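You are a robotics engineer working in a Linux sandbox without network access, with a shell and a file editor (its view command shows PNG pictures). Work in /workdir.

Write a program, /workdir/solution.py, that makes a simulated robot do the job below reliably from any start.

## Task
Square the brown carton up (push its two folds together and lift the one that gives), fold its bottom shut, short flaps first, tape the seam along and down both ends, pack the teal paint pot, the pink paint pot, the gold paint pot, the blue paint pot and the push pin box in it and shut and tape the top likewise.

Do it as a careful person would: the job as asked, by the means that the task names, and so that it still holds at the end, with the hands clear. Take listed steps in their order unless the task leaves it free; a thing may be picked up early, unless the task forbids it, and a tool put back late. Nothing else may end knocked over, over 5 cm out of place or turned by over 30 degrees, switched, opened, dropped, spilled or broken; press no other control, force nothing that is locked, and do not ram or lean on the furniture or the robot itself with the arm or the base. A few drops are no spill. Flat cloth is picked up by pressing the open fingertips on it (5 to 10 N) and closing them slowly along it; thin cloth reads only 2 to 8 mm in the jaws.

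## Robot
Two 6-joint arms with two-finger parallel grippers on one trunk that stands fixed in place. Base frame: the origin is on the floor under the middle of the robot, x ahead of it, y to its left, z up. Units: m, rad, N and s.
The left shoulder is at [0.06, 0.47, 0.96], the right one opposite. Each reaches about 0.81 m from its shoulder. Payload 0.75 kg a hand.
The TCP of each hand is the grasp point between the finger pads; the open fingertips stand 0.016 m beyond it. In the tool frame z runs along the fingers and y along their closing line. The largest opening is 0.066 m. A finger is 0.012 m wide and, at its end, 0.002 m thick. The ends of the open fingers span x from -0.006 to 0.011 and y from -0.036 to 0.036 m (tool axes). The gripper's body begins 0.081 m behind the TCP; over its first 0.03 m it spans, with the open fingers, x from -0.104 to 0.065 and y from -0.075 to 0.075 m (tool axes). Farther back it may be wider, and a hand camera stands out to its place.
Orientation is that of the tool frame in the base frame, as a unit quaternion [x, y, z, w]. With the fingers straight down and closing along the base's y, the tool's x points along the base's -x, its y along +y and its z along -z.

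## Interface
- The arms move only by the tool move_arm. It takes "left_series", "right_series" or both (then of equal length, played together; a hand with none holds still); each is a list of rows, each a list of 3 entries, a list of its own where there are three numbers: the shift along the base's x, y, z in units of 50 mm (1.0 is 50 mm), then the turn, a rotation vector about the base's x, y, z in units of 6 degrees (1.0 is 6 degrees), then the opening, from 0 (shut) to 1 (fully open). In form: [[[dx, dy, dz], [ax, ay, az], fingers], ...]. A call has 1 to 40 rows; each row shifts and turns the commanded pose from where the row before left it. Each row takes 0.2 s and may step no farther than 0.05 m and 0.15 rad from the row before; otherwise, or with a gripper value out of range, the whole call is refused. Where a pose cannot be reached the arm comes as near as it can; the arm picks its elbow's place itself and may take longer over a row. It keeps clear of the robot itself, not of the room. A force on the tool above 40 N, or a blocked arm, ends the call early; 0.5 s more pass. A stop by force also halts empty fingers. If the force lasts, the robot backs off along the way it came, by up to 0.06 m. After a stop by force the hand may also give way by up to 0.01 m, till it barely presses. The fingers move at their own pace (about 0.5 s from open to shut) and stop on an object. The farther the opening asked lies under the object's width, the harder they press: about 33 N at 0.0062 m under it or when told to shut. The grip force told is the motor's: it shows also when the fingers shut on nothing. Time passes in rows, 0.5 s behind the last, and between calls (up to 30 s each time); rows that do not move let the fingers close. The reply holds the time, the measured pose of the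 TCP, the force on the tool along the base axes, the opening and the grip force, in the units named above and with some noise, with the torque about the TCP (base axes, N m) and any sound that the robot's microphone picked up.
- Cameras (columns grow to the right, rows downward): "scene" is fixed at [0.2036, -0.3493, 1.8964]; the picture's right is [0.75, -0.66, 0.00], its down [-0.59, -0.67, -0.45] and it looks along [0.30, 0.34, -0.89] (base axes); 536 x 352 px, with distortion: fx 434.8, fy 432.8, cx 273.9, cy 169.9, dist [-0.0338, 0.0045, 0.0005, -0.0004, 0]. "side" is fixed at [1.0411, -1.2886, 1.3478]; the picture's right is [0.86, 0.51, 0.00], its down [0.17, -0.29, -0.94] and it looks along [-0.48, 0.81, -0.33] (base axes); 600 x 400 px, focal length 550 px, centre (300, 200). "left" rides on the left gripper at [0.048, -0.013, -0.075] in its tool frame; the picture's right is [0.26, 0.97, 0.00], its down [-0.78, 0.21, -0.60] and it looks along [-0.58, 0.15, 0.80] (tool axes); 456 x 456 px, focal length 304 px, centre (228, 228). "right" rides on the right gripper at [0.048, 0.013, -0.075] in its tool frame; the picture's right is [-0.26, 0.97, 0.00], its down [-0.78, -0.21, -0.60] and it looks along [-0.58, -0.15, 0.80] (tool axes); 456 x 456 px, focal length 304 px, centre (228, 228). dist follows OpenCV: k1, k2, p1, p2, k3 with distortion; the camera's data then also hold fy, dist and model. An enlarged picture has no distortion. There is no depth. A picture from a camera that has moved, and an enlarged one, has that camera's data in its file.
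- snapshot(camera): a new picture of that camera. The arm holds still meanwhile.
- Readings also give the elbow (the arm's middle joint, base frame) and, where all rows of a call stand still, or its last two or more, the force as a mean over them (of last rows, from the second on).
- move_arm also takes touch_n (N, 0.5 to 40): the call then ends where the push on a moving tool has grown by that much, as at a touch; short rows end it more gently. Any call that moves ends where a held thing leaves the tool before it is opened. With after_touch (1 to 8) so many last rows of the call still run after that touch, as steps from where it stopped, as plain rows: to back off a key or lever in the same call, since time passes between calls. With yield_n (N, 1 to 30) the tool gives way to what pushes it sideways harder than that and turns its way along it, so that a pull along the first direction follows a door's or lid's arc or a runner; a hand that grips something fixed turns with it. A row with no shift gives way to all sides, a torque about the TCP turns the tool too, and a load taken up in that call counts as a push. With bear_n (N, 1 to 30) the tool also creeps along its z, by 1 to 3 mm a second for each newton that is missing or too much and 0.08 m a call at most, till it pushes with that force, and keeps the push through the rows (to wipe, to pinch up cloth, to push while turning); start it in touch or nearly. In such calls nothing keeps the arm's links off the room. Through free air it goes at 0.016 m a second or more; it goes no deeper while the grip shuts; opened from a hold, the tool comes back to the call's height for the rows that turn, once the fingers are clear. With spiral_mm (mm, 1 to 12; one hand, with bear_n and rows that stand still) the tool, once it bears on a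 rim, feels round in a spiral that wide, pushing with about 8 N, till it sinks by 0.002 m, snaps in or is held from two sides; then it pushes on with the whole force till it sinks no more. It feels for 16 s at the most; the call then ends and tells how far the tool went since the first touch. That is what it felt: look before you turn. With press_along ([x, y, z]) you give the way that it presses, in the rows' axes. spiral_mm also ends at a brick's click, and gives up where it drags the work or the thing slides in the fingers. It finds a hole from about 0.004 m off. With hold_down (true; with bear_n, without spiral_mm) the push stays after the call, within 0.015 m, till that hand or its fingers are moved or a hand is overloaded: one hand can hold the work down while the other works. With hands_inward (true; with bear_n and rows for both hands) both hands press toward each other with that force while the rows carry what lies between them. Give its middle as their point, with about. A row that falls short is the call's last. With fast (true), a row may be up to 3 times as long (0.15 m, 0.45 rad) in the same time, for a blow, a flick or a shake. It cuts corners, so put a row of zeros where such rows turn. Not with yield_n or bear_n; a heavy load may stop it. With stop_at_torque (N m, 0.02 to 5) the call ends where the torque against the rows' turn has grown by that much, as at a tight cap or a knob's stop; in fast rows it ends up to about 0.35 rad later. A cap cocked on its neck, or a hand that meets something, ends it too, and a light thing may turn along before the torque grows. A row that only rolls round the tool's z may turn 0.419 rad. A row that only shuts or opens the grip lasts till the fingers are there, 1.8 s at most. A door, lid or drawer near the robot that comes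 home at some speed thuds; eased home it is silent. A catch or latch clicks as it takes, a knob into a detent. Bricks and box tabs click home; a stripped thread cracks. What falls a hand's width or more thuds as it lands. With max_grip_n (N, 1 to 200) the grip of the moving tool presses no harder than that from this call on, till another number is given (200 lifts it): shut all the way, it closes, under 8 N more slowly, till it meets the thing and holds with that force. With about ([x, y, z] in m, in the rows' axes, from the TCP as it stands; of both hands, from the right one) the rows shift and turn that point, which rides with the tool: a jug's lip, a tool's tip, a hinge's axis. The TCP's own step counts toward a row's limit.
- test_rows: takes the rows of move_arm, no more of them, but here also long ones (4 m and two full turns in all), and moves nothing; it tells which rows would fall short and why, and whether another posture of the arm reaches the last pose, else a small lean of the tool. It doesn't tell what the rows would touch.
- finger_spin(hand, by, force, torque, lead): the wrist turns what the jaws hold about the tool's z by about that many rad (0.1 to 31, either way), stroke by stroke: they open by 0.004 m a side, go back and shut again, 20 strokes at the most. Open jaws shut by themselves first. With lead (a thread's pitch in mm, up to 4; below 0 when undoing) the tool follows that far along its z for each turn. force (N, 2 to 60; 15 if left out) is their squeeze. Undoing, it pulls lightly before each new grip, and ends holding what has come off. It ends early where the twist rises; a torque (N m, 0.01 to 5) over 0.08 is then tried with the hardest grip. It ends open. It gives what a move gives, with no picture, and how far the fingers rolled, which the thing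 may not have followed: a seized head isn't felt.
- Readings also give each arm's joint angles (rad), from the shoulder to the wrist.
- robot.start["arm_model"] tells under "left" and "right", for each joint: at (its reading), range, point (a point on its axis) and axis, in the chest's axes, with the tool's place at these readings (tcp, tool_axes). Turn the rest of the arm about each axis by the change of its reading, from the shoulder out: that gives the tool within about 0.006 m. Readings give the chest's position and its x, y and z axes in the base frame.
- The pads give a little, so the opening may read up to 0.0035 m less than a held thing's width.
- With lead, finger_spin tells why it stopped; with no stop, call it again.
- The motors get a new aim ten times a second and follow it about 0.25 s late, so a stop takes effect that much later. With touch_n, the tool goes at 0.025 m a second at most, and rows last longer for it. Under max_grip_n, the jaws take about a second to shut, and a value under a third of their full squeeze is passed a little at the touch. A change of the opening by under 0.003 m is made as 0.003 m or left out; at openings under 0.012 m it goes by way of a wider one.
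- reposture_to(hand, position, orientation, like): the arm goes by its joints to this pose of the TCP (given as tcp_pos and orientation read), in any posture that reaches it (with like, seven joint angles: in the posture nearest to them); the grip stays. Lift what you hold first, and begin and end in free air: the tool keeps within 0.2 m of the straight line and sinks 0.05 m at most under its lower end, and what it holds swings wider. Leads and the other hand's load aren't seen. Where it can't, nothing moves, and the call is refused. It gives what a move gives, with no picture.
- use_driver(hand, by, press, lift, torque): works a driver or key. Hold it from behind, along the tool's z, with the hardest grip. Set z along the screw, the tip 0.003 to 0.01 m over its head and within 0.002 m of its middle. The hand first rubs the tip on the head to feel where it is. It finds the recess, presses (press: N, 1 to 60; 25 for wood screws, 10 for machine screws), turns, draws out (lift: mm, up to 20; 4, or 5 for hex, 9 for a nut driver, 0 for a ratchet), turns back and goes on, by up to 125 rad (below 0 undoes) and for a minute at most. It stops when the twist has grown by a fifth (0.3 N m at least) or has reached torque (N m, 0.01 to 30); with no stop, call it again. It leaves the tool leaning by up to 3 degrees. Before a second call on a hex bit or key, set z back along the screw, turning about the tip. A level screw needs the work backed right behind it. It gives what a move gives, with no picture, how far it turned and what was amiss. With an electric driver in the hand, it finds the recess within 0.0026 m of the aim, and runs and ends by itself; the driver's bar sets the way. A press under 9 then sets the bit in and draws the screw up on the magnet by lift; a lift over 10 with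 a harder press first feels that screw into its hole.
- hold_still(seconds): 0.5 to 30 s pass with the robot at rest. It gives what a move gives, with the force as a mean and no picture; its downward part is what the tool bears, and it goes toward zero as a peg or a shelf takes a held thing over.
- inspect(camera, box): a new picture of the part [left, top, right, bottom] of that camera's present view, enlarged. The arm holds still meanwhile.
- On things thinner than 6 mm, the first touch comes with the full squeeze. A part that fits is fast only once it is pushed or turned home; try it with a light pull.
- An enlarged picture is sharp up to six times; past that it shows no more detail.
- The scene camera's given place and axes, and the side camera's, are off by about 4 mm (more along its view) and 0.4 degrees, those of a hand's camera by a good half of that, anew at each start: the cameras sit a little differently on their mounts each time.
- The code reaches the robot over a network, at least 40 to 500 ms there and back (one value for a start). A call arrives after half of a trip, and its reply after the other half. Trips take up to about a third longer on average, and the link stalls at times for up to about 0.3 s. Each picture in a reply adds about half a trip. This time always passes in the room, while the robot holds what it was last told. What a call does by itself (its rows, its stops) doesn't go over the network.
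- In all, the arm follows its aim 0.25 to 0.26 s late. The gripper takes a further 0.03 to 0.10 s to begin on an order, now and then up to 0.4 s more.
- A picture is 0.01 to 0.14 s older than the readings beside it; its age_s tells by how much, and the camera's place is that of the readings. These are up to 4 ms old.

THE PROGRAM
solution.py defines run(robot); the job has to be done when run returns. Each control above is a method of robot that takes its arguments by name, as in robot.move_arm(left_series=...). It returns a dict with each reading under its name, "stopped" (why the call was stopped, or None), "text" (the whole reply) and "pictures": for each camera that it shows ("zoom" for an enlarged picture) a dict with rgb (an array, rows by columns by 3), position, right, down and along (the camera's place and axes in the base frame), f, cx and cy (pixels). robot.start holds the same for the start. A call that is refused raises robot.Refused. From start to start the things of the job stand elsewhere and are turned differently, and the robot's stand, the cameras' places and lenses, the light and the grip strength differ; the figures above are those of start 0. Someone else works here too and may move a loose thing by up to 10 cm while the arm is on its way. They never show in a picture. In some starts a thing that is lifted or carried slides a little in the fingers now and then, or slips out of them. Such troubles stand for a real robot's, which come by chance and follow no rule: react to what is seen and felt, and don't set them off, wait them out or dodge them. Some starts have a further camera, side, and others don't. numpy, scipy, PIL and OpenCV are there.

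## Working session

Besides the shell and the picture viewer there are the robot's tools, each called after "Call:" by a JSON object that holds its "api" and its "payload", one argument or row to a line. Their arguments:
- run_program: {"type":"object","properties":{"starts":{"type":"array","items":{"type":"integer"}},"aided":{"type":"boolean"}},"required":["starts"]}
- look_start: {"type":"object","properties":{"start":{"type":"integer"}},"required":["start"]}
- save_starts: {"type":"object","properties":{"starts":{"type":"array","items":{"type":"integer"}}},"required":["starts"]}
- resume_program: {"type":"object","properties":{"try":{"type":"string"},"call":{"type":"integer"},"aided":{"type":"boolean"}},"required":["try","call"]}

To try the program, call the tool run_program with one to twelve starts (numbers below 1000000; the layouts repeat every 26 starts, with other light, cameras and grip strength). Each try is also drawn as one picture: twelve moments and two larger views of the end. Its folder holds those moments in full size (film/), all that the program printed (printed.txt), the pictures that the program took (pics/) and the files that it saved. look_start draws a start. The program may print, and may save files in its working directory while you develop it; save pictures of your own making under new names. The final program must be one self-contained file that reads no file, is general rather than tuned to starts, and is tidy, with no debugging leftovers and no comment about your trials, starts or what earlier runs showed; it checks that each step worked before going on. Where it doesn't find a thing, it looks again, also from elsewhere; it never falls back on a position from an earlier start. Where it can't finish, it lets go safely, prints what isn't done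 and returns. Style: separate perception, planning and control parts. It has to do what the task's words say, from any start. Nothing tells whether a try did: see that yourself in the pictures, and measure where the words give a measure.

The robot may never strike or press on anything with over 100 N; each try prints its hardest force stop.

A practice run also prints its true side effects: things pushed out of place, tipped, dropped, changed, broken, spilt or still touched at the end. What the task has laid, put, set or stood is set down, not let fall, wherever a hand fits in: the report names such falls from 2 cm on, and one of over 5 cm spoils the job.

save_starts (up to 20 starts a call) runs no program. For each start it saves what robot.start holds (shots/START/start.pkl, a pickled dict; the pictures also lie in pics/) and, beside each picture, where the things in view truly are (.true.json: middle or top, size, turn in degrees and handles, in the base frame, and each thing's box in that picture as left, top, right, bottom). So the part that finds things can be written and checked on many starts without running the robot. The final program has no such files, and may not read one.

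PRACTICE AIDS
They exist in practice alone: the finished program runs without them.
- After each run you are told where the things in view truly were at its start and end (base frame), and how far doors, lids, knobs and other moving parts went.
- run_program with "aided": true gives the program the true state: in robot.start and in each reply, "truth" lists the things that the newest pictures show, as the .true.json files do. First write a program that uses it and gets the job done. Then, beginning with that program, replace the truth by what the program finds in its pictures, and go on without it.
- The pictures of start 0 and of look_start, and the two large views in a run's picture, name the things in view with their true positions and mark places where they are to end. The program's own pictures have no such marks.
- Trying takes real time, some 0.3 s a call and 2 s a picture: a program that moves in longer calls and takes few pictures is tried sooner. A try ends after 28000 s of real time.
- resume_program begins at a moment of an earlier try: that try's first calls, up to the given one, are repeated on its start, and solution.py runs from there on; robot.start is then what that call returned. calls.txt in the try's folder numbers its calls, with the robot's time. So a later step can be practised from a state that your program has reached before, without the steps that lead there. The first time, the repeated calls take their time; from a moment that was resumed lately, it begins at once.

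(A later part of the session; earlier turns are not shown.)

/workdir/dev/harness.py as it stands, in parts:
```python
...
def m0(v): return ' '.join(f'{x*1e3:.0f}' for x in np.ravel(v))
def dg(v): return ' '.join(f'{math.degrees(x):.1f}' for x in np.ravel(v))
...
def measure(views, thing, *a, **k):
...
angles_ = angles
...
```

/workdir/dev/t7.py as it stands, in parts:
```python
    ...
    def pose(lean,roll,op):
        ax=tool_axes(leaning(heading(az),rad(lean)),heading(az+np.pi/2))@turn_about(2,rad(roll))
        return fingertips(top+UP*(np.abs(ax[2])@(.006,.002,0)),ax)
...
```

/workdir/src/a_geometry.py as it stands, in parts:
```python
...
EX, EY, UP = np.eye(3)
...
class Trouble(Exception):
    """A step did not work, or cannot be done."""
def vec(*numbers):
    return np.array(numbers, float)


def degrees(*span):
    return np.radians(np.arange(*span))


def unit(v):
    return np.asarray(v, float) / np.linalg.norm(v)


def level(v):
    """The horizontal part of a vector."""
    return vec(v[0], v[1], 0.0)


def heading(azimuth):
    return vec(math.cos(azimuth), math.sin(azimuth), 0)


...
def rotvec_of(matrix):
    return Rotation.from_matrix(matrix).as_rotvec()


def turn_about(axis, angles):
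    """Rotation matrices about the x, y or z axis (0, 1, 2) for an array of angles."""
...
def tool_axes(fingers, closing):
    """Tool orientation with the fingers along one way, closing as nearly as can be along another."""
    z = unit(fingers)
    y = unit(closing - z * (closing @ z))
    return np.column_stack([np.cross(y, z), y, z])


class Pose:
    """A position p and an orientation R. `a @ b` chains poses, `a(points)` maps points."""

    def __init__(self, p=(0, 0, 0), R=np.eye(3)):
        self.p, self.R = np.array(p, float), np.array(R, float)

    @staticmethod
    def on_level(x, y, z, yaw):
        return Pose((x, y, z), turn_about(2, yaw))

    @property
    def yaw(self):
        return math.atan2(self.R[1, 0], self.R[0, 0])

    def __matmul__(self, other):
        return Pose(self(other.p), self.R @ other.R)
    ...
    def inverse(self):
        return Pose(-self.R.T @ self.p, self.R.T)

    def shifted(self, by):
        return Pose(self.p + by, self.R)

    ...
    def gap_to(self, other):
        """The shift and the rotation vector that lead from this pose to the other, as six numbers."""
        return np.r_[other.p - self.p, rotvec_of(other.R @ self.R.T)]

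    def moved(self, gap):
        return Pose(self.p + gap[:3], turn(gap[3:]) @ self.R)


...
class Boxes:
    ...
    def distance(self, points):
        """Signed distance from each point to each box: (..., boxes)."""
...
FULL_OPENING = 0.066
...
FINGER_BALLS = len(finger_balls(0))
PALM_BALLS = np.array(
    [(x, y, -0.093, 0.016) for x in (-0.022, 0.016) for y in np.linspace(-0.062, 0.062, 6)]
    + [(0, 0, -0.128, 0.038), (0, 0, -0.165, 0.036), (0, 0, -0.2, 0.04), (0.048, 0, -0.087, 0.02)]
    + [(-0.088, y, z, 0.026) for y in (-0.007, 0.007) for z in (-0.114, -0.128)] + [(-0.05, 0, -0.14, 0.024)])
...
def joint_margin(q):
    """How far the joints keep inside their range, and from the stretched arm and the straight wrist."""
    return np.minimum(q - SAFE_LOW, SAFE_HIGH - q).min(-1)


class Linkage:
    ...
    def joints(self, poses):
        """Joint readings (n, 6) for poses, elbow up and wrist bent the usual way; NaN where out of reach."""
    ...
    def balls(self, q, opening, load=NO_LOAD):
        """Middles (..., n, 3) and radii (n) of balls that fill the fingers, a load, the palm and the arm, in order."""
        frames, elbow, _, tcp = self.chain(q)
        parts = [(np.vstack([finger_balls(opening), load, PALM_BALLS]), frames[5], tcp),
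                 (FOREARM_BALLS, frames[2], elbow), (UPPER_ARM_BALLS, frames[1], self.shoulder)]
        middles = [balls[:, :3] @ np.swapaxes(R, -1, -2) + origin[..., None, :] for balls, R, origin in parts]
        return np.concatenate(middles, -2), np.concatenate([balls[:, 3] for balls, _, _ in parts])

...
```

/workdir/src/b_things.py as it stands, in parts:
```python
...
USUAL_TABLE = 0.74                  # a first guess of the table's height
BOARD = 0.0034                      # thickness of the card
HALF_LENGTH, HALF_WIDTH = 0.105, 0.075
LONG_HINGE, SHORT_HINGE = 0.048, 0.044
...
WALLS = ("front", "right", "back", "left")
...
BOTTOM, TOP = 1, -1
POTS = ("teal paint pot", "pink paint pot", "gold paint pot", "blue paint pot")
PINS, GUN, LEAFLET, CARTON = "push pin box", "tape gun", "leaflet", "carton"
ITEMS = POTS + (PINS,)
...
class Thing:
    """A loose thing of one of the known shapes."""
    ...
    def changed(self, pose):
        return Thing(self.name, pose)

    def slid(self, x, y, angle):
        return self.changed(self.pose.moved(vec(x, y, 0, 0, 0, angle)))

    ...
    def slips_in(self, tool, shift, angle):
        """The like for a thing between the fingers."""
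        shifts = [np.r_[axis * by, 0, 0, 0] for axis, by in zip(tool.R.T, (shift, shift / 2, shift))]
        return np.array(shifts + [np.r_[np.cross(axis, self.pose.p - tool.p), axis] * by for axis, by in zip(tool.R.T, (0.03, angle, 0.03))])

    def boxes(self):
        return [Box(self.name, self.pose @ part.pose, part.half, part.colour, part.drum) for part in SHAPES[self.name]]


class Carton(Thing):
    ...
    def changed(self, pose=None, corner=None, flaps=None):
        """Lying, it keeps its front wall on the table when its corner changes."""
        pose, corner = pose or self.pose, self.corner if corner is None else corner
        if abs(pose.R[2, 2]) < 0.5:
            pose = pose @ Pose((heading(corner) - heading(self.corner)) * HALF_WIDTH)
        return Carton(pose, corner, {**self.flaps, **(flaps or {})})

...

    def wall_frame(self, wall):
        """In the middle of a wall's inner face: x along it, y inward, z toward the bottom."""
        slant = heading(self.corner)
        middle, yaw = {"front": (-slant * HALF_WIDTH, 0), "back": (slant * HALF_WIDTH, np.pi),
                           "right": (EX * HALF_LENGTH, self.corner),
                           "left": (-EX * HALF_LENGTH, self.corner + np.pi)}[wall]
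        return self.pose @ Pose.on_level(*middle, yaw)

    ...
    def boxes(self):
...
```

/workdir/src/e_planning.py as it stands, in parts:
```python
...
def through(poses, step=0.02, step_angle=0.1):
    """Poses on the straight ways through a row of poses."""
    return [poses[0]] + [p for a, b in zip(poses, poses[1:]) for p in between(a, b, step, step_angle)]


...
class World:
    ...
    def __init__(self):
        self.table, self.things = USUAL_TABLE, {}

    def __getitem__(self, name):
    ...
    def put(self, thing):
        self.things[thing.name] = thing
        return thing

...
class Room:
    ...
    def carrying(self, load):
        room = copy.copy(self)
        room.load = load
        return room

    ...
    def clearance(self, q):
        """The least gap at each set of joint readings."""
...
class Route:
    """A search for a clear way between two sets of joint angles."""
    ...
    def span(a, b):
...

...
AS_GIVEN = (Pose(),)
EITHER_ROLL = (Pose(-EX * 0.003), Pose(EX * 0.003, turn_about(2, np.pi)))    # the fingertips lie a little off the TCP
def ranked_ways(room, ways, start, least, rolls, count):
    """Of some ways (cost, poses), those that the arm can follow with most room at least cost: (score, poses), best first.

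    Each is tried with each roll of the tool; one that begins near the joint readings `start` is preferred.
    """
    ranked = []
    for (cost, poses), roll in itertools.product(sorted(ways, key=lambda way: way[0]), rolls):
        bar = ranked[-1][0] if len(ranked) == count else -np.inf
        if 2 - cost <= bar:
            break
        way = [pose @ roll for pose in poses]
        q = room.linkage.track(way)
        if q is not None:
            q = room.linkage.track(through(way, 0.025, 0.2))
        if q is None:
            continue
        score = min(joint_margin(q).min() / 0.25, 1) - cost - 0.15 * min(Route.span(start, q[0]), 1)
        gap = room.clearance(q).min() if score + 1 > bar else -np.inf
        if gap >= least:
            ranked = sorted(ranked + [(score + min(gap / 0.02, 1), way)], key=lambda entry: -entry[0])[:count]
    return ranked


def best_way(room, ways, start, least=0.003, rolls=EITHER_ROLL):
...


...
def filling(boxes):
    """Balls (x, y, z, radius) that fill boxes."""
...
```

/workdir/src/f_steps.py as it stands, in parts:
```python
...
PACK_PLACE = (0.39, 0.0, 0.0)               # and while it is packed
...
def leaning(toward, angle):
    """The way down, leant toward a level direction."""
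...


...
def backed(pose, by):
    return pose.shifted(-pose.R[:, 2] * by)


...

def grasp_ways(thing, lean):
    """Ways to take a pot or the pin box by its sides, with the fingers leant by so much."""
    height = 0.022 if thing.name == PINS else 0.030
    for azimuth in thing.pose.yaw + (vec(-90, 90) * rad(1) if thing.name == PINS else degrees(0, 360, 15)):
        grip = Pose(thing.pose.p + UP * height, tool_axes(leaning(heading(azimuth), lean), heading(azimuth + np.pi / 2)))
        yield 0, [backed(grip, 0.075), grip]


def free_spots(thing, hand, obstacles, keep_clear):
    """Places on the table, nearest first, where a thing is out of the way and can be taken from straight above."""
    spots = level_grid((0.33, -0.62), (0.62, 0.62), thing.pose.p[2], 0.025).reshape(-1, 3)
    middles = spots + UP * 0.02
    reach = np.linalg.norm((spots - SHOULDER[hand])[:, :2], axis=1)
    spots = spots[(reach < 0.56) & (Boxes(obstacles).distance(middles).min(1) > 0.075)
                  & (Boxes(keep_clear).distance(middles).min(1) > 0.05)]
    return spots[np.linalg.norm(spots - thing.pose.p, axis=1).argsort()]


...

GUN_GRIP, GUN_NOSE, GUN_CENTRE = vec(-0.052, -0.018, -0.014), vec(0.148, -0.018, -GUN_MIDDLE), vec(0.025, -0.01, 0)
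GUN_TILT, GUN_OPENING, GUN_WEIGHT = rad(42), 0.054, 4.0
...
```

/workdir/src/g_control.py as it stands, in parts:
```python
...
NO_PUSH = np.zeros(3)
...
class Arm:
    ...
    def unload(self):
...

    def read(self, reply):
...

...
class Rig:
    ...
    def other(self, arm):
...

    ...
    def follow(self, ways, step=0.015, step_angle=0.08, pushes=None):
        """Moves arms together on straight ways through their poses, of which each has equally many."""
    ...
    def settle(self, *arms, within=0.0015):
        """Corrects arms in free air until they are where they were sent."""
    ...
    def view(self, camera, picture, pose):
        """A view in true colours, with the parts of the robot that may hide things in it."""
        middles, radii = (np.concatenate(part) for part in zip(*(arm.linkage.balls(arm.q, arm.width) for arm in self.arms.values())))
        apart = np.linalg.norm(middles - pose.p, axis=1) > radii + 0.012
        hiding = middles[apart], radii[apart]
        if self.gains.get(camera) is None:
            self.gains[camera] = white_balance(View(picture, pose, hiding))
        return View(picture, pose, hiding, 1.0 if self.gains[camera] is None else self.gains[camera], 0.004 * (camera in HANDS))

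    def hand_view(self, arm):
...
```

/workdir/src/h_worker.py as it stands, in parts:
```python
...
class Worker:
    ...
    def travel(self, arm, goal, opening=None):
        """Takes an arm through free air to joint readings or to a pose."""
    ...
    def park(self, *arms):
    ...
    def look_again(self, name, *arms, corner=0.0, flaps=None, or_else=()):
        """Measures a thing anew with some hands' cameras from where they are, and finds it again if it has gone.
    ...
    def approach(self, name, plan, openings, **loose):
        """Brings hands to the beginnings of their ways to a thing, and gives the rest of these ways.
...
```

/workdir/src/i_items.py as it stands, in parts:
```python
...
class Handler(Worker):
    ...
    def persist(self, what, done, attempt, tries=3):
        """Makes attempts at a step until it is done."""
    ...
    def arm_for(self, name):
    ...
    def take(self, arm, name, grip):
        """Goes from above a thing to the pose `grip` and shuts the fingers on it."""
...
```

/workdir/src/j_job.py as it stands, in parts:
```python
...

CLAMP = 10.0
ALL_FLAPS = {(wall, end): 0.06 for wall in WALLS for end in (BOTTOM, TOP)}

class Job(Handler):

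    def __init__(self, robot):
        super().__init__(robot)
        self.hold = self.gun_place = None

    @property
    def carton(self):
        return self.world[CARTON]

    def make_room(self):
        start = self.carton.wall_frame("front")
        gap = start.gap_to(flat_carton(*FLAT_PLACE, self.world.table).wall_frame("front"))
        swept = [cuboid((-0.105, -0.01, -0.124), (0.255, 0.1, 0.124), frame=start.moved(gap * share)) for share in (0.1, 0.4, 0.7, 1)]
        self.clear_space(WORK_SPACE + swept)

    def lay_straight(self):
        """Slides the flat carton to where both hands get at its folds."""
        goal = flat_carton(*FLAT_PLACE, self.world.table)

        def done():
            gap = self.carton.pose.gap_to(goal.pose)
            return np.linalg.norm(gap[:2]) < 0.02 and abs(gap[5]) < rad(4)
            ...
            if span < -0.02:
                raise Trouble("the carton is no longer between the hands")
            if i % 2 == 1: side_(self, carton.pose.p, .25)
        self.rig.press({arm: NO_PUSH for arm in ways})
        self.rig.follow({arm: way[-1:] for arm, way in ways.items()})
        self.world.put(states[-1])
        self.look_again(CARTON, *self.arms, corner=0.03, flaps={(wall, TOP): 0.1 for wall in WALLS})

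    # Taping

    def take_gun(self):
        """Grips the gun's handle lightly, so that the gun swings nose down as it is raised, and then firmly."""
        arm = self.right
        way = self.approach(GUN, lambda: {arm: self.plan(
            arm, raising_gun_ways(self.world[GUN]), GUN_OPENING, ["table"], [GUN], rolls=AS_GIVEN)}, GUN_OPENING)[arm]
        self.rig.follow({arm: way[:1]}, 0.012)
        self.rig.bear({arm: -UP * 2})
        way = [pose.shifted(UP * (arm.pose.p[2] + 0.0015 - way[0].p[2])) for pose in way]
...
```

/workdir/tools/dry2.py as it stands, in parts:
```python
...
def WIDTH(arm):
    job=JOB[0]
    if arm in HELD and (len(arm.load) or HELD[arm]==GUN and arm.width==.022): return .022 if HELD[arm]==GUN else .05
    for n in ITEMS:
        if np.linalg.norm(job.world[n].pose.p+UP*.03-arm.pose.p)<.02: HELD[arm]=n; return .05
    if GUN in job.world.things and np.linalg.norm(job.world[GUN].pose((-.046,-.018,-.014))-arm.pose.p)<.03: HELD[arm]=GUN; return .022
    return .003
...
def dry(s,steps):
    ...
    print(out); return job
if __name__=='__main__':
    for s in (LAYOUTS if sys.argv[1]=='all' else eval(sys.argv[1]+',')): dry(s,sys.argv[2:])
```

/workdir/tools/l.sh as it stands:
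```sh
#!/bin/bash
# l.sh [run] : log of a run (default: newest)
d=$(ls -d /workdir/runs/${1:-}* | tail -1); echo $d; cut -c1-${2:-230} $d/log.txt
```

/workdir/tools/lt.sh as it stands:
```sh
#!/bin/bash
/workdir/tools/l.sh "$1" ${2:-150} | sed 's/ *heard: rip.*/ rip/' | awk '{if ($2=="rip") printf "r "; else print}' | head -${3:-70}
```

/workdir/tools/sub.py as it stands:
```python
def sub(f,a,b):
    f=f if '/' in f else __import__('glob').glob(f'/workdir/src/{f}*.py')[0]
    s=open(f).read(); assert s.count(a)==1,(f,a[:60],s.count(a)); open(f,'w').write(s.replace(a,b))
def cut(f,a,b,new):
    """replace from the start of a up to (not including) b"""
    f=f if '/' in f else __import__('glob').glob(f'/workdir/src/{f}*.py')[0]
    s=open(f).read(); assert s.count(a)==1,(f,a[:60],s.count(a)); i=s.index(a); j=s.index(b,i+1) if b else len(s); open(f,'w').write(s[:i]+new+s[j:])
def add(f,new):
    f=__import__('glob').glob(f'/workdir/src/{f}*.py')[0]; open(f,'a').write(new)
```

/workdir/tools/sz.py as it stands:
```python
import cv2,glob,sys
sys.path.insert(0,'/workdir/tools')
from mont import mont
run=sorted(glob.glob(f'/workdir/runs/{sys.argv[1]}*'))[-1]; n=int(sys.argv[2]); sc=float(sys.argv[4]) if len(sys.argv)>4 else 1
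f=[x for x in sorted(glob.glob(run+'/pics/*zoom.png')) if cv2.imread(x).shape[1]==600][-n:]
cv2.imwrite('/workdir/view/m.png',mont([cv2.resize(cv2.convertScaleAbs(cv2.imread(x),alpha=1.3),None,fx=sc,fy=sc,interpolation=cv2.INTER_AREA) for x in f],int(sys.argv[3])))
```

Call:
{"api": "resume_program", "payload": {
  "try": "102_start4",
  "call": 348,
  "aided": true
}}

```text
start 4: the program ran to its end; ended at 941 s after 62 calls; force stops 0; side effects: none; picture: runs/109_start4/film.png
truly, at the start (base frame, m): brown carton middle [0.463, 0.092, 0.742], turned -93.0 degrees; teal paint pot middle [0.59, 0.215, 0.76], turned -79.0 degrees; brown carton inside top [0.421, 0.095, 0.818], turned -93.0 degrees; pink paint pot middle [0.61, 0.322, 0.76], turned -102.0 degrees; gold paint pot middle [0.499, -0.312, 0.76], turned -84.0 degrees; blue paint pot middle [0.743, -0.344, 0.76], turned -105.0 degrees; push pin box middle [0.463, 0.29, 0.757], turned -90.0 degrees; brown carton left bottom flap middle [0.382, 0.127, 0.748], turned to 0.0 degrees (shut 90.0, open 0.0); brown carton back bottom flap middle [0.369, -0.053, 0.751], turned to 0.0 degrees (shut 90.0, open 0.0); brown carton front bottom flap middle [0.377, 0.097, 0.742], turned to 0.0 degrees (shut 90.0, open 0.0); brown carton left wall middle [0.464, 0.123, 0.748], turned to 2.0 degrees (shut 90.0, open 0.0); brown carton back wall middle [0.455, -0.057, 0.751], turned to 178.0 degrees (shut 90.0, open 0.0); brown carton left top flap middle [0.547, 0.118, 0.748], turned to 0.0 degrees (shut 90.0, open 0.0); brown carton front top flap middle [0.549, 0.088, 0.742], turned to 0.0 degrees (shut 90.0, open 0.0); brown carton back top flap middle [0.542, -0.062, 0.751], turned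 to 0.0 degrees (shut 90.0, open 0.0)
truly, at the end (base frame, m): brown carton middle [0.397, -0.078, 0.79], turned -180.0 degrees; teal paint pot middle [0.331, 0.354, 0.76], turned -79.0 degrees; brown carton inside top [0.397, -0.002, 0.748], turned -180.0 degrees; pink paint pot middle [0.61, 0.322, 0.76], turned -102.0 degrees; gold paint pot middle [0.499, -0.312, 0.76], turned -84.0 degrees; blue paint pot middle [0.743, -0.344, 0.76], turned -105.0 degrees; push pin box middle [0.454, 0.403, 0.757], turned -55.0 degrees; brown carton front top flap middle [0.397, -0.09, 0.874], turned to -18.4 degrees (shut 90.0, open 0.0); brown carton back top flap middle [0.393, 0.087, 0.874], turned to -18.3 degrees (shut 90.0, open 0.0); brown carton left top flap middle [0.503, -0.001, 0.872], turned to -0.9 degrees (shut 90.0, open 0.0); brown carton right top flap middle [0.288, -0.002, 0.872], turned to 0.0 degrees (shut 90.0, open 0.0); brown carton back wall middle [0.393, 0.075, 0.79], turned to 91.4 degrees (shut 90.0, open 0.0); brown carton left wall middle [0.502, -0.001, 0.79], turned to 88.6 degrees (shut 90.0, open 0.0); brown carton right wall middle [0.288, -0.002, 0.79], turned to 88.6 degrees (shut 90.0, open 0.0); brown carton front bottom flap middle [0.397, -0.04, 0.742], turned to 90.0 degrees (shut 90.0, open 0.0); brown carton back bottom flap middle [0.393, 0.037, 0.742], turned to 90.0 degrees (shut 90.0, open 0.0)
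truly, parts that move: brown carton left bottom flap turns from 90 (shut) to 0 (open) degrees: 0 at the start, 0 to 90 on the way, 89.8 at the end; brown carton back bottom flap turns from 90 (shut) to 0 (open) degrees: 0 at the start, 0 to 90.3 on the way, 90 at the end; brown carton front bottom flap turns from 90 (shut) to 0 (open) degrees: 0 at the start, 0 to 90.2 on the way, 90 at the end; brown carton left wall turns from 90 (shut) to 0 (open) degrees: 2 at the start, 2 to 88.6 on the way, 88.6 at the end; brown carton back wall turns from 90 (shut) to 0 (open) degrees: 178 at the start, 91.4 to 178 on the way, 91.4 at the end; brown carton left top flap turns from 90 (shut) to 0 (open) degrees: 0 at the start, -1 to 0 on the way, -0.9 at the end; brown carton front top flap turns from 90 (shut) to 0 (open) degrees: 0 at the start, -38.6 to 1.4 on the way, -18.4 at the end; brown carton back top flap turns from 90 (shut) to 0 (open) degrees: 0 at the start, -39 to 0.7 on the way, -18.3 at the end
```

```bash
cd /workdir; tools/lt.sh "" 200; python3 tools/sz.py 109 7 4 0.8
```

```text
/workdir/runs/109_start4
#353    measure share 0.99 of 222 EST corner 87.9 bB=90 fT=1 fB=90 lB=90 rB=90 front 371.6 -114.9 863.8 yaw -32.2 | TRUE bB=90 fB=90 fT=1 lB=90 lW=89 rB=90 rW=89 front ([0.373, -0.12, 0.864], -32.0, 9
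#359 span 2 -0.0 [[0.412, -0.099, 0.864], -1.0, 89] 417 -95 864
#360 span 3 -0.4 [[0.41, -0.101, 0.924], -1.0, 89] 417 -95 925
#362 span 4 -0.8 [[0.412, -0.1, 0.921], 0.0, 89] 417 -95 924
#363 span 5 -0.4 [[0.415, -0.1, 0.916], -1.0, 88] 418 -95 923
#365 span 6 -0.1 [[0.422, -0.101, 0.915], -1.0, 88] 419 -95 922
#366 span 7 -0.3 [[0.424, -0.1, 0.916], -3.0, 89] 420 -95 922
#368 span 8 -1.1 [[0.428, -0.1, 0.918], -178.0, 90] 420 -95 922
#369 span 9 -0.2 [[0.43, -0.1, 0.919], -179.0, 90] 421 -95 922
#371 span 10 -0.6 [[0.433, -0.099, 0.923], -179.0, 91] 422 -95 923
#372 span 11 -0.4 [[0.432, -0.099, 0.926], -180.0, 92] 423 -95 924
#374 span 12 -1.3 [[0.431, -0.099, 0.928], -180.0, 91] 423 -95 925
#375 span 13 -0.6 [[0.401, -0.079, 0.819], -180.0, 90] 393 -75 814
#377 span 14 -0.4 [[0.403, -0.078, 0.792], -179.0, 91] 393 -75 789
#382    measure share 0.94 of 302 EST corner 88.0 bB=90 fB=90 lB=90 rB=90 front 401.4 -73.6 789.5 yaw -179.2 | TRUE bB=90 fB=90 lB=90 rB=90 rW=89 front ([0.403, -0.078, 0.79], -179.0, 90)
#382 == checkpoint flipped | TRUE bB=90 fB=90 lB=90 rB=90 rW=89
#389    measure share 0.78 of 275 EST corner 88.6 bB=90 fB=90 lB=90 rB=90 front 401.2 -73.4 789.5 yaw -179.5 | TRUE bB=90 fB=90 lW=89 rW=89 front ([0.403, -0.078, 0.79], -179.0, 90)
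#395 1 1.4 [0.0, 0.0] TRUE bB=90 fB=90 lW=89 rW=89 [0.403, -0.078, 0.79]
#397 2 2.2 [0.8, 1.3] TRUE bB=90 bT=-5 fB=90 fT=-5 lW=89 rW=89 [0.401, -0.079, 0.79]
#400 3 1.7 [3.1, 4.0] TRUE bB=90 bT=-12 fB=90 fT=-13 lW=89 rW=89 [0.398, -0.078, 0.79]
#401 4 1.8 [3.1, 4.0] TRUE bB=90 bT=-20 fB=90 fT=-21 lW=89 rW=89 [0.398, -0.078, 0.79]
#402 5 1.7 [3.1, 4.0] TRUE bB=90 bT=-29 fB=90 fT=-29 lW=89 rW=89 [0.397, -0.078, 0.79]
#404 6 0.7 [5.1, 5.5] TRUE bB=90 bT=-39 fB=90 fT=-38 lW=89 rW=89 [0.396, -0.078, 0.79]
#410    measure share 0.97 of 408 EST corner 88.8 bT=-18 bB=90 fT=-17 fB=90 lB=90 rT=-2 rB=90 front 395.6 -74.3 789.5 yaw -179.8 | TRUE bB=90 bT=-18 fB=90 fT=-18 lW=89 rW=89 front ([0.397, -0.078, 0.7
#410 == checkpoint splayed | TRUE bB=90 bT=-18 fB=90 fT=-18 lW=89 rW=89
#410 end, cpu 6.5 TRUE bB=90 bT=-18 fB=90 fT=-18 lW=89 rW=89
```

View /workdir/view/m.png

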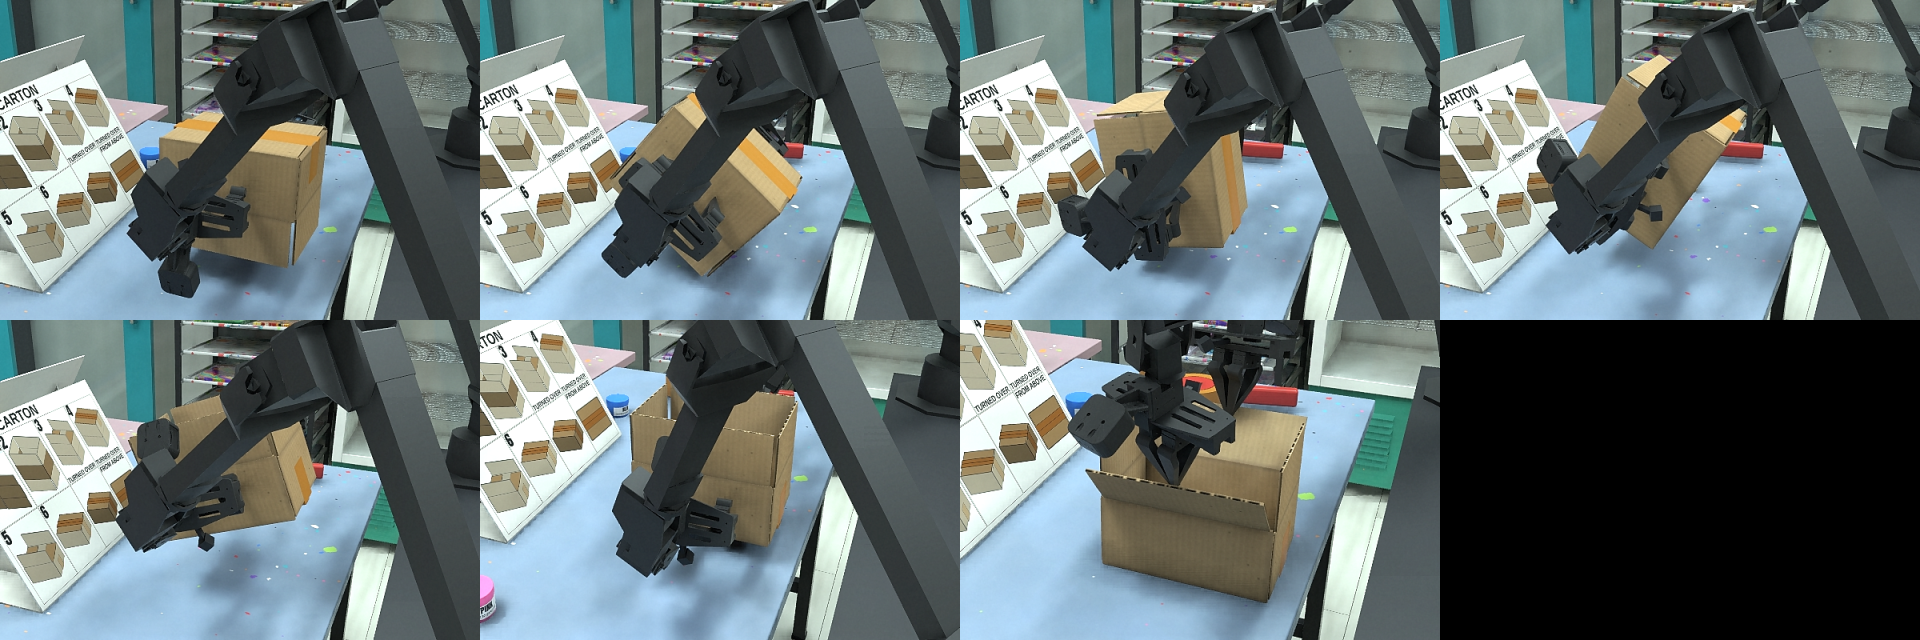

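```bash
cd /workdir; cat > /tmp/e1.py <<'EOF'
from sub import *
cut('f','''def grasp_ways''','''def free_spots''','''def grasp(thing, lean, azimuth):
    """The tool's pose at the sides of a pot or the pin box, with the fingers leant toward an azimuth."""
    height = 0.027 if thing.name == PINS else 0.034
    return Pose(thing.pose.p + UP * height, tool_axes(leaning(heading(azimuth), lean), heading(azimuth + np.pi / 2)))


def grasp_ways(thing, lean):
    for azimuth in thing.pose.yaw + (np.radians((-90, 90)) if thing.name == PINS else degrees(0, 360, 15)):
        grip = grasp(thing, lean, azimuth)
        yield 0, [backed(grip, 0.075), grip]


''')
sub('f','''GUN_GRIP, GUN_NOSE''','''POT_CORNER = 0.074                  # how far from the carton's middle the pots are to stand, along its length


def entries(pose):
    """Poses above the open carton from which the tool may go straight to a pose within."""
    for slant in (0, 0.5, 1):
        way = UP + level(pose.R[:, 2] / pose.R[2, 2]) * slant
        yield pose.shifted(way * 0.19)


def packing_ways(carton, name, hold):
    """Ways to lower a held thing into the carton: a pot toward a corner, the pin box into the middle."""
    if name == PINS:
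        places = itertools.product((0,), (0, 0.012, -0.012, 0.024, -0.024), (SHORT_HINGE - LONG_HINGE,), (0, np.pi))
    else:
        closing = math.atan2(hold.R[1, 1], hold.R[1, 0])
        turns = np.radians((0, 15, -15, 30, -30))
        places = itertools.product((0.044, -0.044, 0.036, -0.036), (0.033, -0.033), (0,), np.r_[turns, turns + np.pi] - closing)
    for place in places:
        down = carton.floor @ Pose.on_level(*place) @ hold.inverse()
        for above in entries(down):
            yield 0.3 * (0 < abs(place[0]) < 0.04), [above, down]


def nudging_ways(carton, pot):
    """Ways for the shut fingers to push a packed pot on into its corner."""
    floor = carton.floor
    along = floor.inverse()(pot.pose.p)[0]
    outward = floor.R[:, 0] * np.sign(along)
    for lean, side in itertools.product(degrees(0, 33, 8), (1, -1)):
        grip = grasp(pot, lean, floor.yaw + side * np.pi / 2)
        start, end = grip.shifted(-outward * 0.043), grip.shifted(outward * (POT_CORNER - 0.032 - abs(along)))
        for above in entries(start):
            yield 0, [above, start, end, start, above]


GUN_GRIP, GUN_NOSE''')
sub('b','''    def wall_frame(self, wall):''','''    @property
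    def floor(self):
        """A level frame on the inner bottom flaps of the upright carton."""
        return Pose.on_level(*self.pose((0, 0, SHORT_HINGE - BOARD / 2)), self.pose.yaw)

    def holds(self, thing):
        return np.all(np.abs(self.pose.inverse()(thing.pose.p)[:2]) < (HALF_LENGTH - 0.01, HALF_WIDTH - 0.01))

    def wall_frame(self, wall):''')
sub('e','''        self.table, self.things = USUAL_TABLE, {}
''','''        self.table, self.things, self.packed = USUAL_TABLE, {}, set()
''')
sub('e','''        self.things[thing.name] = thing
''','''        """Notes where a thing is. What is packed goes along with the carton."""
        for name in self.packed if thing.name == CARTON else ():
            self.things[name] = self[name].changed(thing.pose @ self[CARTON].pose.inverse() @ self[name].pose)
        self.things[thing.name] = thing
''')
sub('j','''    # Taping
''','''    # Packing

    def packing_room(self, arm, opening, *touching):
        return self.room(arm, opening, ("table",) + touching, [(wall, BOTTOM) for wall in WALLS])

    def plan_pick(self, arm, name):
        """The way to take a thing so that it goes into the carton most easily."""
        thing, options = self.world[name], []
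        room = self.room(arm, FULL_OPENING, ["table"], [name])
        for lean, roll in itertools.product(degrees(8, 33, 8), EITHER_ROLL):
            for ease, way in ranked_ways(room, grasp_ways(thing, lean), arm.goal, 0.003, (roll,), 1):
                hold = way[-1].inverse() @ thing.pose
                loaded = self.packing_room(arm, RELEASE_OPENING, name).carrying(filling(thing.changed(hold).boxes()))
                options += [(score + ease / 4, way) for score, _ in ranked_ways(
                    loaded, packing_ways(self.carton, name, hold), None, 0.002, AS_GIVEN, 1)]
        if not options:
            raise Trouble(f"the {name} cannot be taken so that it goes in")
        return {arm: max(options, key=lambda option: option[0])[1]}

    def put_in(self, name):
        arm = self.arm_for(name)
        grip, = self.approach(name, lambda: self.plan_pick(arm, name), FULL_OPENING)[arm]
        hold = self.take(arm, name, grip)
        self.world.things.pop(name)
        self.rig.follow({arm: [grip.shifted(UP * 0.06)]})

        def plan():
            way = best_way(self.packing_room(arm, RELEASE_OPENING), packing_ways(self.carton, name, hold), arm.goal, 0.002, AS_GIVEN)
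            if way is None:
                raise Trouble(f"there is no room for the {name}")
            return {arm: way}

        self.travel(arm, plan()[arm][0])
        print("hold", mm(hold.p), dg(rotvec_of(hold.R)))
        hold = self.look_at_load(arm, name, hold)
        print("hold", mm(hold.p), dg(rotvec_of(hold.R)), TRUE.get(name, {}).get("centre"), TRUE.get(name, {}).get("tilt"))
        down, = self.approach(CARTON, plan, 0, flaps={(wall, TOP): 0.04 for wall in WALLS})[arm]
        above = arm.target
        print("gap", mm(self.packing_room(arm, RELEASE_OPENING).clearance(arm.linkage.joints(through([above, down]))).min()), m0(self.carton.floor.inverse()((down @ hold).p)), dg(math.acos(-down.R[2, 2])))
        self.rig.follow({arm: [above.moved(above.gap_to(down) * 0.7)]})
        self.rig.settle(arm)
        self.rig.follow({arm: [down]}, 0.008, pushes={arm: -UP * 1.5})
        print("down", mm(arm.pose.p - down.p), TRUE.get(name, {}).get("foot_top_z"), TRUE.get(name, {}).get("tilt"), TRUE.get("brown carton", {}).get("centre"), angles_())
        if arm.pose.p[2] - down.p[2] > 0.012:
            raise Trouble(f"the {name} does not reach the carton's floor")
        self.check_hold(arm, name)
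        self.rig.grip({arm: RELEASE_OPENING})
        arm.unload()
        self.world.put(Thing(name, Pose.on_level(*(arm.pose @ hold).p[:2], (down @ hold).p[2], (arm.pose @ hold).yaw)))
        self.rig.follow({arm: [above]}, pushes={arm: NO_PUSH})
        self.look_again(name, arm)

    def nudge(self, name):
        def plan(arm):
            return best_way(self.packing_room(arm, 0, name), nudging_ways(self.carton, self.world[name]), arm.goal, 0.002)

        arm = min(self.arms, key=lambda arm: np.linalg.norm(arm.pose.p - self.carton.pose.p))
        above, start, end, *out = plan(arm)
        self.travel(arm, above, 0)
        self.rig.follow({arm: [start]})
        self.rig.settle(arm)
        self.rig.follow({arm: [end]}, 0.005, pushes={arm: unit(end.p - start.p)})
        self.rig.follow({arm: out}, pushes={arm: NO_PUSH})
        self.world.put(self.world[name].slid(*(end.p - start.p - unit(end.p - start.p) * 0.011)[:2], 0))
        self.rig.grip({arm: FULL_OPENING})
        self.look_again(name, arm)

    def pack(self):
        for name in ITEMS:
            if self.rig.other(self.arm_for(name)).pose.p[1] ** 2 < 0.1:
                self.park(self.rig.other(self.arm_for(name)))
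            self.persist(f"packing the {name}", lambda: self.carton.holds(self.world[name]), lambda: self.put_in(name), 1)
            self.world.packed.add(name)
            if name in POTS:
                self.persist(f"pushing the {name} into its corner", lambda: abs(self.carton.floor.inverse()(
                    self.world[name].pose.p)[0]) > POT_CORNER - 0.009, lambda: self.nudge(name), 2)

    # Taping
''')
sub('j','''CLAMP = 10.0''','''CLAMP = 10.0
RELEASE_OPENING = 0.061''')
sub('i','''    @staticmethod
    def check_hold''','''    def look_at_load(self, arm, name, hold):
        """Measures how a thing lies in a hand."""
        self.check_hold(arm, name)
        thing = Thing(name, arm.pose @ hold)
        thing, fit = measure([self.rig.hand_view(arm)], thing, [], thing.slips_in(arm.pose, 0.005, 0.1))
        if fit.share > 0.5:
            hold = arm.pose.inverse() @ thing.pose
            arm.load = filling(Thing(name, hold).boxes())
        return hold

    @staticmethod
    def check_hold''')
sub('e','''- 0.15 * min(Route.span(start, q[0]), 1)''','''- (0 if start is None else 0.15 * min(Route.span(start, q[0]), 1))''')
sub('g','''for arm in self.arms.values())))
        apart''','''for arm in self.arms.values())))
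        apart''')
EOF
PYTHONPATH=tools python3 /tmp/e1.py
cat >> tools/dry_extra.py <<'EOF'
Job.look_at_load=lambda s,a,n,h:h
mm=m0=lambda v:' '.join(f'{x*1e3:.0f}' for x in np.ravel(v)); dg=lambda v:' '.join(f'{math.degrees(x):.0f}' for x in np.ravel(v))
def print(*a):
    if a and not isinstance(a[0],int) and a[0] not in ('tape','cut','hold','down','span','z','free','') and a[-1] is not None: builtins.print(*a)
EOF
sed -i 's/if np.linalg.norm(job.world\[n\].pose.p+UP/if n in job.world.things and n not in job.world.packed and np.linalg.norm(job.world[n].pose.p+UP/' tools/dry2.py
OMP_NUM_THREADS=1 python3 tools/dry2.py 4,8,20 _make_room '_upright(PACK_PLACE)' '_flaps(front=-20,back=-20)' pack
```

```text
gap 13 -36 -33 0 32Traceback (most recent call last):
  File "/workdir/tools/dry2.py", line 48, in <module>
    for s in (LAYOUTS if sys.argv[1]=='all' else eval(sys.argv[1]+',')): dry(s,sys.argv[2:])
                                                                         ~~~^^^^^^^^^^^^^^^^
  File "/workdir/tools/dry2.py", line 43, in dry
    try: eval('job.'+st+('' if '(' in st else '()'),{**globals(),'job':job})
         ~~~~^^^^^^^^^^^^^^^^^^^^^^^^^^^^^^^^^^^^^^^^^^^^^^^^^^^^^^^^^^^^^^^
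  File "<string>", line 1, in <module>
  File "/workdir/src/j_job.py", line 294, in pack
    self.persist(f"pushing the {name} into its corner", lambda: abs(self.carton.floor.inverse()(
    ~~~~~~~~~~~~^^^^^^^^^^^^^^^^^^^^^^^^^^^^^^^^^^^^^^^^^^^^^^^^^^^^^^^^^^^^^^^^^^^^^^^^^^^^^^^^
        self.world[name].pose.p)[0]) > POT_CORNER - 0.009, lambda: self.nudge(name), 2)
        ^^^^^^^^^^^^^^^^^^^^^^^^^^^^^^^^^^^^^^^^^^^^^^^^^^^^^^^^^^^^^^^^^^^^^^^^^^^^^^^
  File "/workdir/src/i_items.py", line 19, in persist
    attempt()
    ~~~~~~~^^
  File "/workdir/src/j_job.py", line 295, in <lambda>
    self.world[name].pose.p)[0]) > POT_CORNER - 0.009, lambda: self.nudge(name), 2)
                                                               ~~~~~~~~~~^^^^^^
  File "/workdir/src/j_job.py", line 277, in nudge
    above, start, end, *out = plan(arm)
    ^^^^^^^^^^^^^^^^^^^^^^^
TypeError: cannot unpack non-iterable NoneType object
```

```bash
cd /workdir; cat > /tmp/q.py <<'EOF'
exec(open('/workdir/tools/dry2.py').read().replace("__name__=='__main__'","0"))
job=dry(20,['_make_room','_upright(PACK_PLACE)','_flaps(front=-20,back=-20)'])
c=job.carton
for arm,l,w in ((job.left,-.04,-.033),(job.left,.04,-.033),(job.right,.04,.033),(job.right,-.04,.033)):
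    pot=job.world.put(Thing(POTS[0],c.floor@Pose.on_level(l,w*np.sign(c.floor.R[1,1]),0,0)))
    room=job.packing_room(arm,0,POTS[0]); builtins.print(arm.hand,pot.pose.p)
    for lean in (8,16,24,32):
      for skew in (0,15,-15):
        o=f'{lean} {skew}'
        for roll in EITHER_ROLL:
          g=grasp(pot,rad(lean),np.sign(w)*np.pi/2+rad(skew))@roll
          q=arm.linkage.joints([g.shifted(-EX*np.sign(l)*.043),g]+list(entries(g.shifted(-EX*np.sign(l)*.043))))
          o+=f' | {joint_margin(q).round(2)} {mm(room.clearance(np.nan_to_num(q))[:2])}'
        if skew==0 or lean==24: builtins.print(o)
EOF
OMP_NUM_THREADS=1 python3 /tmp/q.py
```

```text
20
left [ 0.35  -0.033  0.747]
8 0 | [0.1  0.22  nan  nan 0.08] -23 -23 | [ 0.13  0.24   nan -0.07  0.17] -9 -13
16 0 | [0.21 0.3  0.13 0.41 0.58] -12 -13 | [0.22 0.32 0.21 0.46 0.59] -27 -27
24 0 | [0.27 0.36 0.43 0.62 0.74] 8 -13 | [0.29 0.37 0.48 0.63 0.75] -13 -13
24 15 | [0.31 0.35 0.52 0.68 0.73] 7 -15 | [0.32 0.33 0.29 0.35 0.41] -19 -19
24 -15 | [0.22 0.31 0.27 0.51 0.61] 7 -7 | [0.23 0.32 0.32 0.53 0.62] -19 -19
32 0 | [0.32 0.3  0.56 0.73 0.72] 4 -13 | [0.32 0.29 0.57 0.73 0.71] -23 -23
left [ 0.43  -0.033  0.747]
8 0 | [ 0.12 -0.11   nan -0.18  0.15] -23 -23 | [ 0.15 -0.04   nan  0.03  0.22] -9 -13
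16 0 | [0.22 0.09 0.19 0.44 0.59] -12 -13 | [0.24 0.12 0.26 0.49 0.61] -27 -27
24 0 | [0.29 0.18 0.47 0.63 0.75] 8 -13 | [0.3  0.19 0.51 0.65 0.76] -13 -13
24 15 | [0.32 0.23 0.54 0.7  0.72] 7 -7 | [0.33 0.24 0.28 0.34 0.4 ] -19 -19
24 -15 | [0.23 0.1  0.32 0.53 0.62] 7 -15 | [0.24 0.12 0.36 0.54 0.63] -19 -19
32 0 | [0.33 0.23 0.57 0.73 0.71] 4 -13 | [0.33 0.24 0.59 0.72 0.7 ] -23 -23
right [0.43  0.033 0.747]
8 0 | [ 0.12 -0.11   nan -0.18  0.15] -23 -23 | [ 0.15 -0.04   nan  0.03  0.22] -9 -13
16 0 | [0.22 0.09 0.19 0.44 0.59] -12 -13 | [0.24 0.12 0.26 0.49 0.61] -27 -27
24 0 | [0.29 0.18 0.47 0.63 0.75] 8 -13 | [0.3  0.19 0.51 0.65 0.76] -13 -13
24 15 | [0.23 0.1  0.32 0.53 0.62] 7 -15 | [0.24 0.12 0.36 0.54 0.63] -19 -19
24 -15 | [0.32 0.23 0.54 0.7  0.72] 7 -7 | [0.33 0.24 0.28 0.34 0.4 ] -19 -19
32 0 | [0.33 0.23 0.57 0.73 0.71] 4 -13 | [0.33 0.24 0.59 0.72 0.7 ] -23 -23
right [0.35  0.033 0.747]
8 0 | [0.1  0.22  nan  nan 0.08] -23 -23 | [ 0.13  0.24   nan -0.07  0.17] -9 -13
16 0 | [0.21 0.3  0.13 0.41 0.58] -12 -13 | [0.22 0.32 0.21 0.46 0.59] -27 -27
24 0 | [0.27 0.36 0.43 0.62 0.74] 8 -13 | [0.29 0.37 0.48 0.63 0.75] -13 -13
24 15 | [0.22 0.31 0.27 0.51 0.61] 7 -7 | [0.23 0.32 0.32 0.53 0.62] -19 -19
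24 -15 | [0.31 0.35 0.52 0.68 0.73] 7 -15 | [0.32 0.33 0.29 0.35 0.41] -19 -19
32 0 | [0.32 0.3  0.56 0.73 0.72] 4 -13 | [0.32 0.29 0.57 0.73 0.71] -23 -23
```

```bash
cd /workdir; cat > /tmp/e1.py <<'EOF'
from sub import *
cut('f','''def nudging_ways''','''GUN_GRIP, GUN_NOSE''','''def nudging_ways(carton, pot):
    """Ways for the shut fingers to go down beside a packed pot and, opening there, to push it on into its corner."""
    floor = carton.floor
    along = floor.inverse()(pot.pose.p)[0]
    outward = floor.R[:, 0] * np.sign(along)
    for lean, side in itertools.product(degrees(12, 37, 4), (1, -1)):
        grip = grasp(pot, lean, floor.yaw + side * np.pi / 2).shifted(-outward * abs(along))
        start, end = grip.shifted(outward * min(abs(along) - 0.043, 0)), grip.shifted(outward * (POT_CORNER - 0.064))
        for above in entries(start):
            yield 0, [above, start, end, above]


''')
cut('j','''    def nudge''','''    def pack(self)''','''    def nudge(self, name):
        pot = self.world[name]
        arm = self.left if pot.pose.p[1] < self.carton.pose.p[1] else self.right
        way = best_way(self.packing_room(arm, 0, name), nudging_ways(self.carton, pot), arm.goal, 0)
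        if way is None:
            raise Trouble(f"the fingers do not get beside the {name}")
        above, start, end, _ = way
        print("gap", mm(self.packing_room(arm, 0, name).clearance(arm.linkage.joints(through(way))).min()), dg(math.acos(-start.R[2, 2])))
        self.travel(arm, above, 0)
        self.rig.follow({arm: [start]})
        self.rig.settle(arm)
        self.rig.grip({arm: FULL_OPENING})
        self.rig.follow({arm: [end]}, 0.005, pushes={arm: unit(end.p - start.p)})
        arm.opening = 0.04
        self.rig.follow({arm: [start, above]}, pushes={arm: NO_PUSH})
        floor = self.carton.floor
        along = floor.inverse()(pot.pose.p)[0]
        self.world.put(pot.slid(*floor.R[:2, 0] * (math.copysign(POT_CORNER, along) - along), 0))
        self.look_again(name, arm)

''')
EOF
PYTHONPATH=tools python3 /tmp/e1.py
OMP_NUM_THREADS=1 python3 tools/dry2.py 4,8,20 _make_room '_upright(PACK_PLACE)' '_flaps(front=-20,back=-20)' pack
```

```text
gap 13 -36 -33 0 32
gap 8 24
gap 5 44 -33 0 32
gap 8 24
gap 6 36 33 0 24
gap 8 24
trouble with packing the blue paint pot: the blue paint pot cannot be taken so that it goes in
 4 | pack TROUBLE packing the blue paint pot did not work
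gap 12 -36 -33 0 32
gap 8 24
gap 5 44 -33 0 32
gap 8 24
gap 3 -36 33 0 32
gap 8 24
gap 6 36 33 0 24
gap 8 24
gap 3 0 -24 -4 24
 8 | pack 13s calls 82 ml 0.18 l:teal 10 mr 0.06 r:gold 3 l:pink 10
gap 13 -36 -33 0 32
gap 8 24
gap 5 44 -33 0 32
gap 8 24
gap 6 36 33 0 24
gap 8 24
gap 6 -36 33 0 24
gap 8 24
gap 3 0 -24 -4 24
20 | pack 16s calls 82 ml 0.12 l:teal 10 mr 0.24 r:gold 3 l:pink 10
```

```bash
cd /workdir; cat > /tmp/q.py <<'EOF'
exec(open('/workdir/tools/dry2.py').read().replace("__name__=='__main__'","0"))
job=dry(20,['_make_room','_upright(PACK_PLACE)','_flaps(front=-21,back=-21)'])
c=job.carton; arm=job.left
room=job.packing_room(arm,.061)
def lim(p):
    q=arm.linkage.joints([p])
    if np.isnan(q).any(): return 'nan'
    m,r=room.balls(q[0]); d=room.boxes.distance(m)-r[:,None]; d[:FINGER_BALLS,room.touched]=9
    i,j=np.unravel_index(d.argmin(),d.shape); return f'{d.min()*1e3:3.0f} b{i-FINGER_BALLS:<3d}{str(room.boxes.list[j].name)[:9]:9s} m{joint_margin(q)[0]:.2f}'
for h in (.023,.030):
  for w in (.012,0,-.012,-.024):
    builtins.print(h,w,' | '.join(lim(Pose(c.floor.p+vec(0,w,h),tool_axes(leaning(-EY,rad(l)),EX)@turn_about(2,np.pi*k))) for l in (8,16,24,32) for k in (1,)),'||',lim(Pose(c.floor.p+vec(0,w,h),tool_axes(leaning(-EY,rad(8)),EX))))
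for l in (.036,.044,-.036):
  for sk in (0,15,30,45):
    az=-np.pi/2+np.sign(l)*rad(sk)
    builtins.print(l,sk,' | '.join(lim(Pose(c.floor.p+vec(l,-.033,.034),tool_axes(leaning(heading(az),rad(le)),heading(az+np.pi/2)))@EITHER_ROLL[0]) for le in (16,24,32,38)))
builtins.print(PALM_BALLS)
EOF
OMP_NUM_THREADS=1 python3 /tmp/q.py
```

```text
20
0.023 0.012  -7 b17 ('front', m0.27 | -24 b20 ('front', m0.33 | -10 b12 ('front', m0.37 | -33 b13 ('front', m0.32 || -13 b15 ('front', m0.27
0.023 0 -18 b17 ('front', m0.23 | -16 b20 ('front', m0.30 | -16 b20 ('front', m0.35 | -22 b13 ('front', m0.33 ||  -2 b16 ('back',  m0.23
0.023 -0.012 -26 b16 ('front', m0.19 | -10 b17 ('front', m0.27 | -24 b20 ('front', m0.32 | -10 b13 ('front', m0.35 || -13 b16 ('back',  m0.19
0.023 -0.024 -18 b16 ('front', m0.15 | -21 b17 ('front', m0.23 | -13 b20 ('front', m0.29 | -20 b20 ('front', m0.32 || -24 b16 ('back',  m0.15
0.03 0.012 -10 b17 ('front', m0.28 | -25 b20 ('front', m0.35 |  -8 b12 ('front', m0.39 | -27 b13 ('front', m0.33 || -10 b15 ('front', m0.28
0.03 0 -21 b17 ('front', m0.25 | -13 b20 ('front', m0.31 | -18 b20 ('front', m0.36 | -19 b13 ('front', m0.34 ||   1 b16 ('back',  m0.25
0.03 -0.012 -27 b16 ('front', m0.21 | -12 b17 ('front', m0.28 | -22 b20 ('front', m0.33 | -11 b20 ('front', m0.36 || -11 b16 ('back',  m0.21
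0.03 -0.024 -15 b16 ('front', m0.16 | -24 b17 ('front', m0.25 | -11 b20 ('front', m0.30 | -22 b20 ('front', m0.34 || -22 b16 ('back',  m0.16
0.036 0 -11 b18 ('back',  m0.11 |  -9 b5  ('right', m0.19 |  -9 b5  ('right', m0.24 |  -9 b5  ('right', m0.26
0.036 15 -11 b16 ('back',  m0.15 |  -3 b5  ('right', m0.24 |   0 b5  ('right', m0.29 |  -3 b14 ('front', m0.19
0.036 30  -7 b16 ('back',  m0.16 |   7 b5  ('right', m0.26 |  13 b11 ('front', m0.21 |   4 b14 ('front', m0.04
0.036 45  -3 b-12back      m0.16 |   3 b-12back      m0.26 |   8 b-18back      m0.22 |   2 b11 ('front', m0.06
0.044 0 -17 b11 ('right', m0.08 | -17 b5  ('right', m0.17 | -17 b5  ('right', m0.22 | -17 b5  ('right', m0.24
0.044 15 -14 b5  ('right', m0.12 | -11 b5  ('right', m0.22 |  -8 b5  ('right', m0.28 |  -5 b5  ('right', m0.21
0.044 30  -8 b5  ('right', m0.14 |  -1 b5  ('right', m0.24 |   5 b5  ('right', m0.23 |   4 b14 ('front', m0.05
0.044 45  -8 b18 ('right', m0.14 |   3 b-12back      m0.24 |   8 b-18back      m0.23 |   2 b11 ('front', m0.06
-0.036 0 -11 b16 ('back',  m0.30 |  -9 b0  ('left',  m0.35 |  -9 b0  ('left',  m0.31 |  -9 b0  ('left',  m0.25
-0.036 15 -11 b18 ('back',  m0.26 |  -3 b0  ('left',  m0.31 |   0 b0  ('left',  m0.33 |  -3 b14 ('front', m0.34
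-0.036 30  -7 b18 ('back',  m0.22 |   7 b0  ('left',  m0.24 |  13 b6  ('front', m0.25 |   4 b14 ('front', m0.25
-0.036 45  -3 b-9 back      m0.16 |   3 b-9 back      m0.16 |   8 b-15back      m0.15 |   2 b6  ('front', m0.13
[[-0.022 -0.062 -0.093  0.016]
 [-0.022 -0.037 -0.093  0.016]
 [-0.022 -0.012 -0.093  0.016]
 [-0.022  0.012 -0.093  0.016]
 [-0.022  0.037 -0.093  0.016]
 [-0.022  0.062 -0.093  0.016]
 [ 0.016 -0.062 -0.093  0.016]
 [ 0.016 -0.037 -0.093  0.016]
 [ 0.016 -0.012 -0.093  0.016]
 [ 0.016  0.012 -0.093  0.016]
 [ 0.016  0.037 -0.093  0.016]
 [ 0.016  0.062 -0.093  0.016]
 [ 0.     0.    -0.128  0.038]
 [ 0.     0.    -0.165  0.036]
 [ 0.     0.    -0.2    0.04 ]
 [ 0.048  0.    -0.087  0.02 ]
 [-0.088 -0.007 -0.114  0.026]
 [-0.088 -0.007 -0.128  0.026]
 [-0.088  0.007 -0.114  0.026]
 [-0.088  0.007 -0.128  0.026]
 [-0.05   0.    -0.14   0.024]]
```

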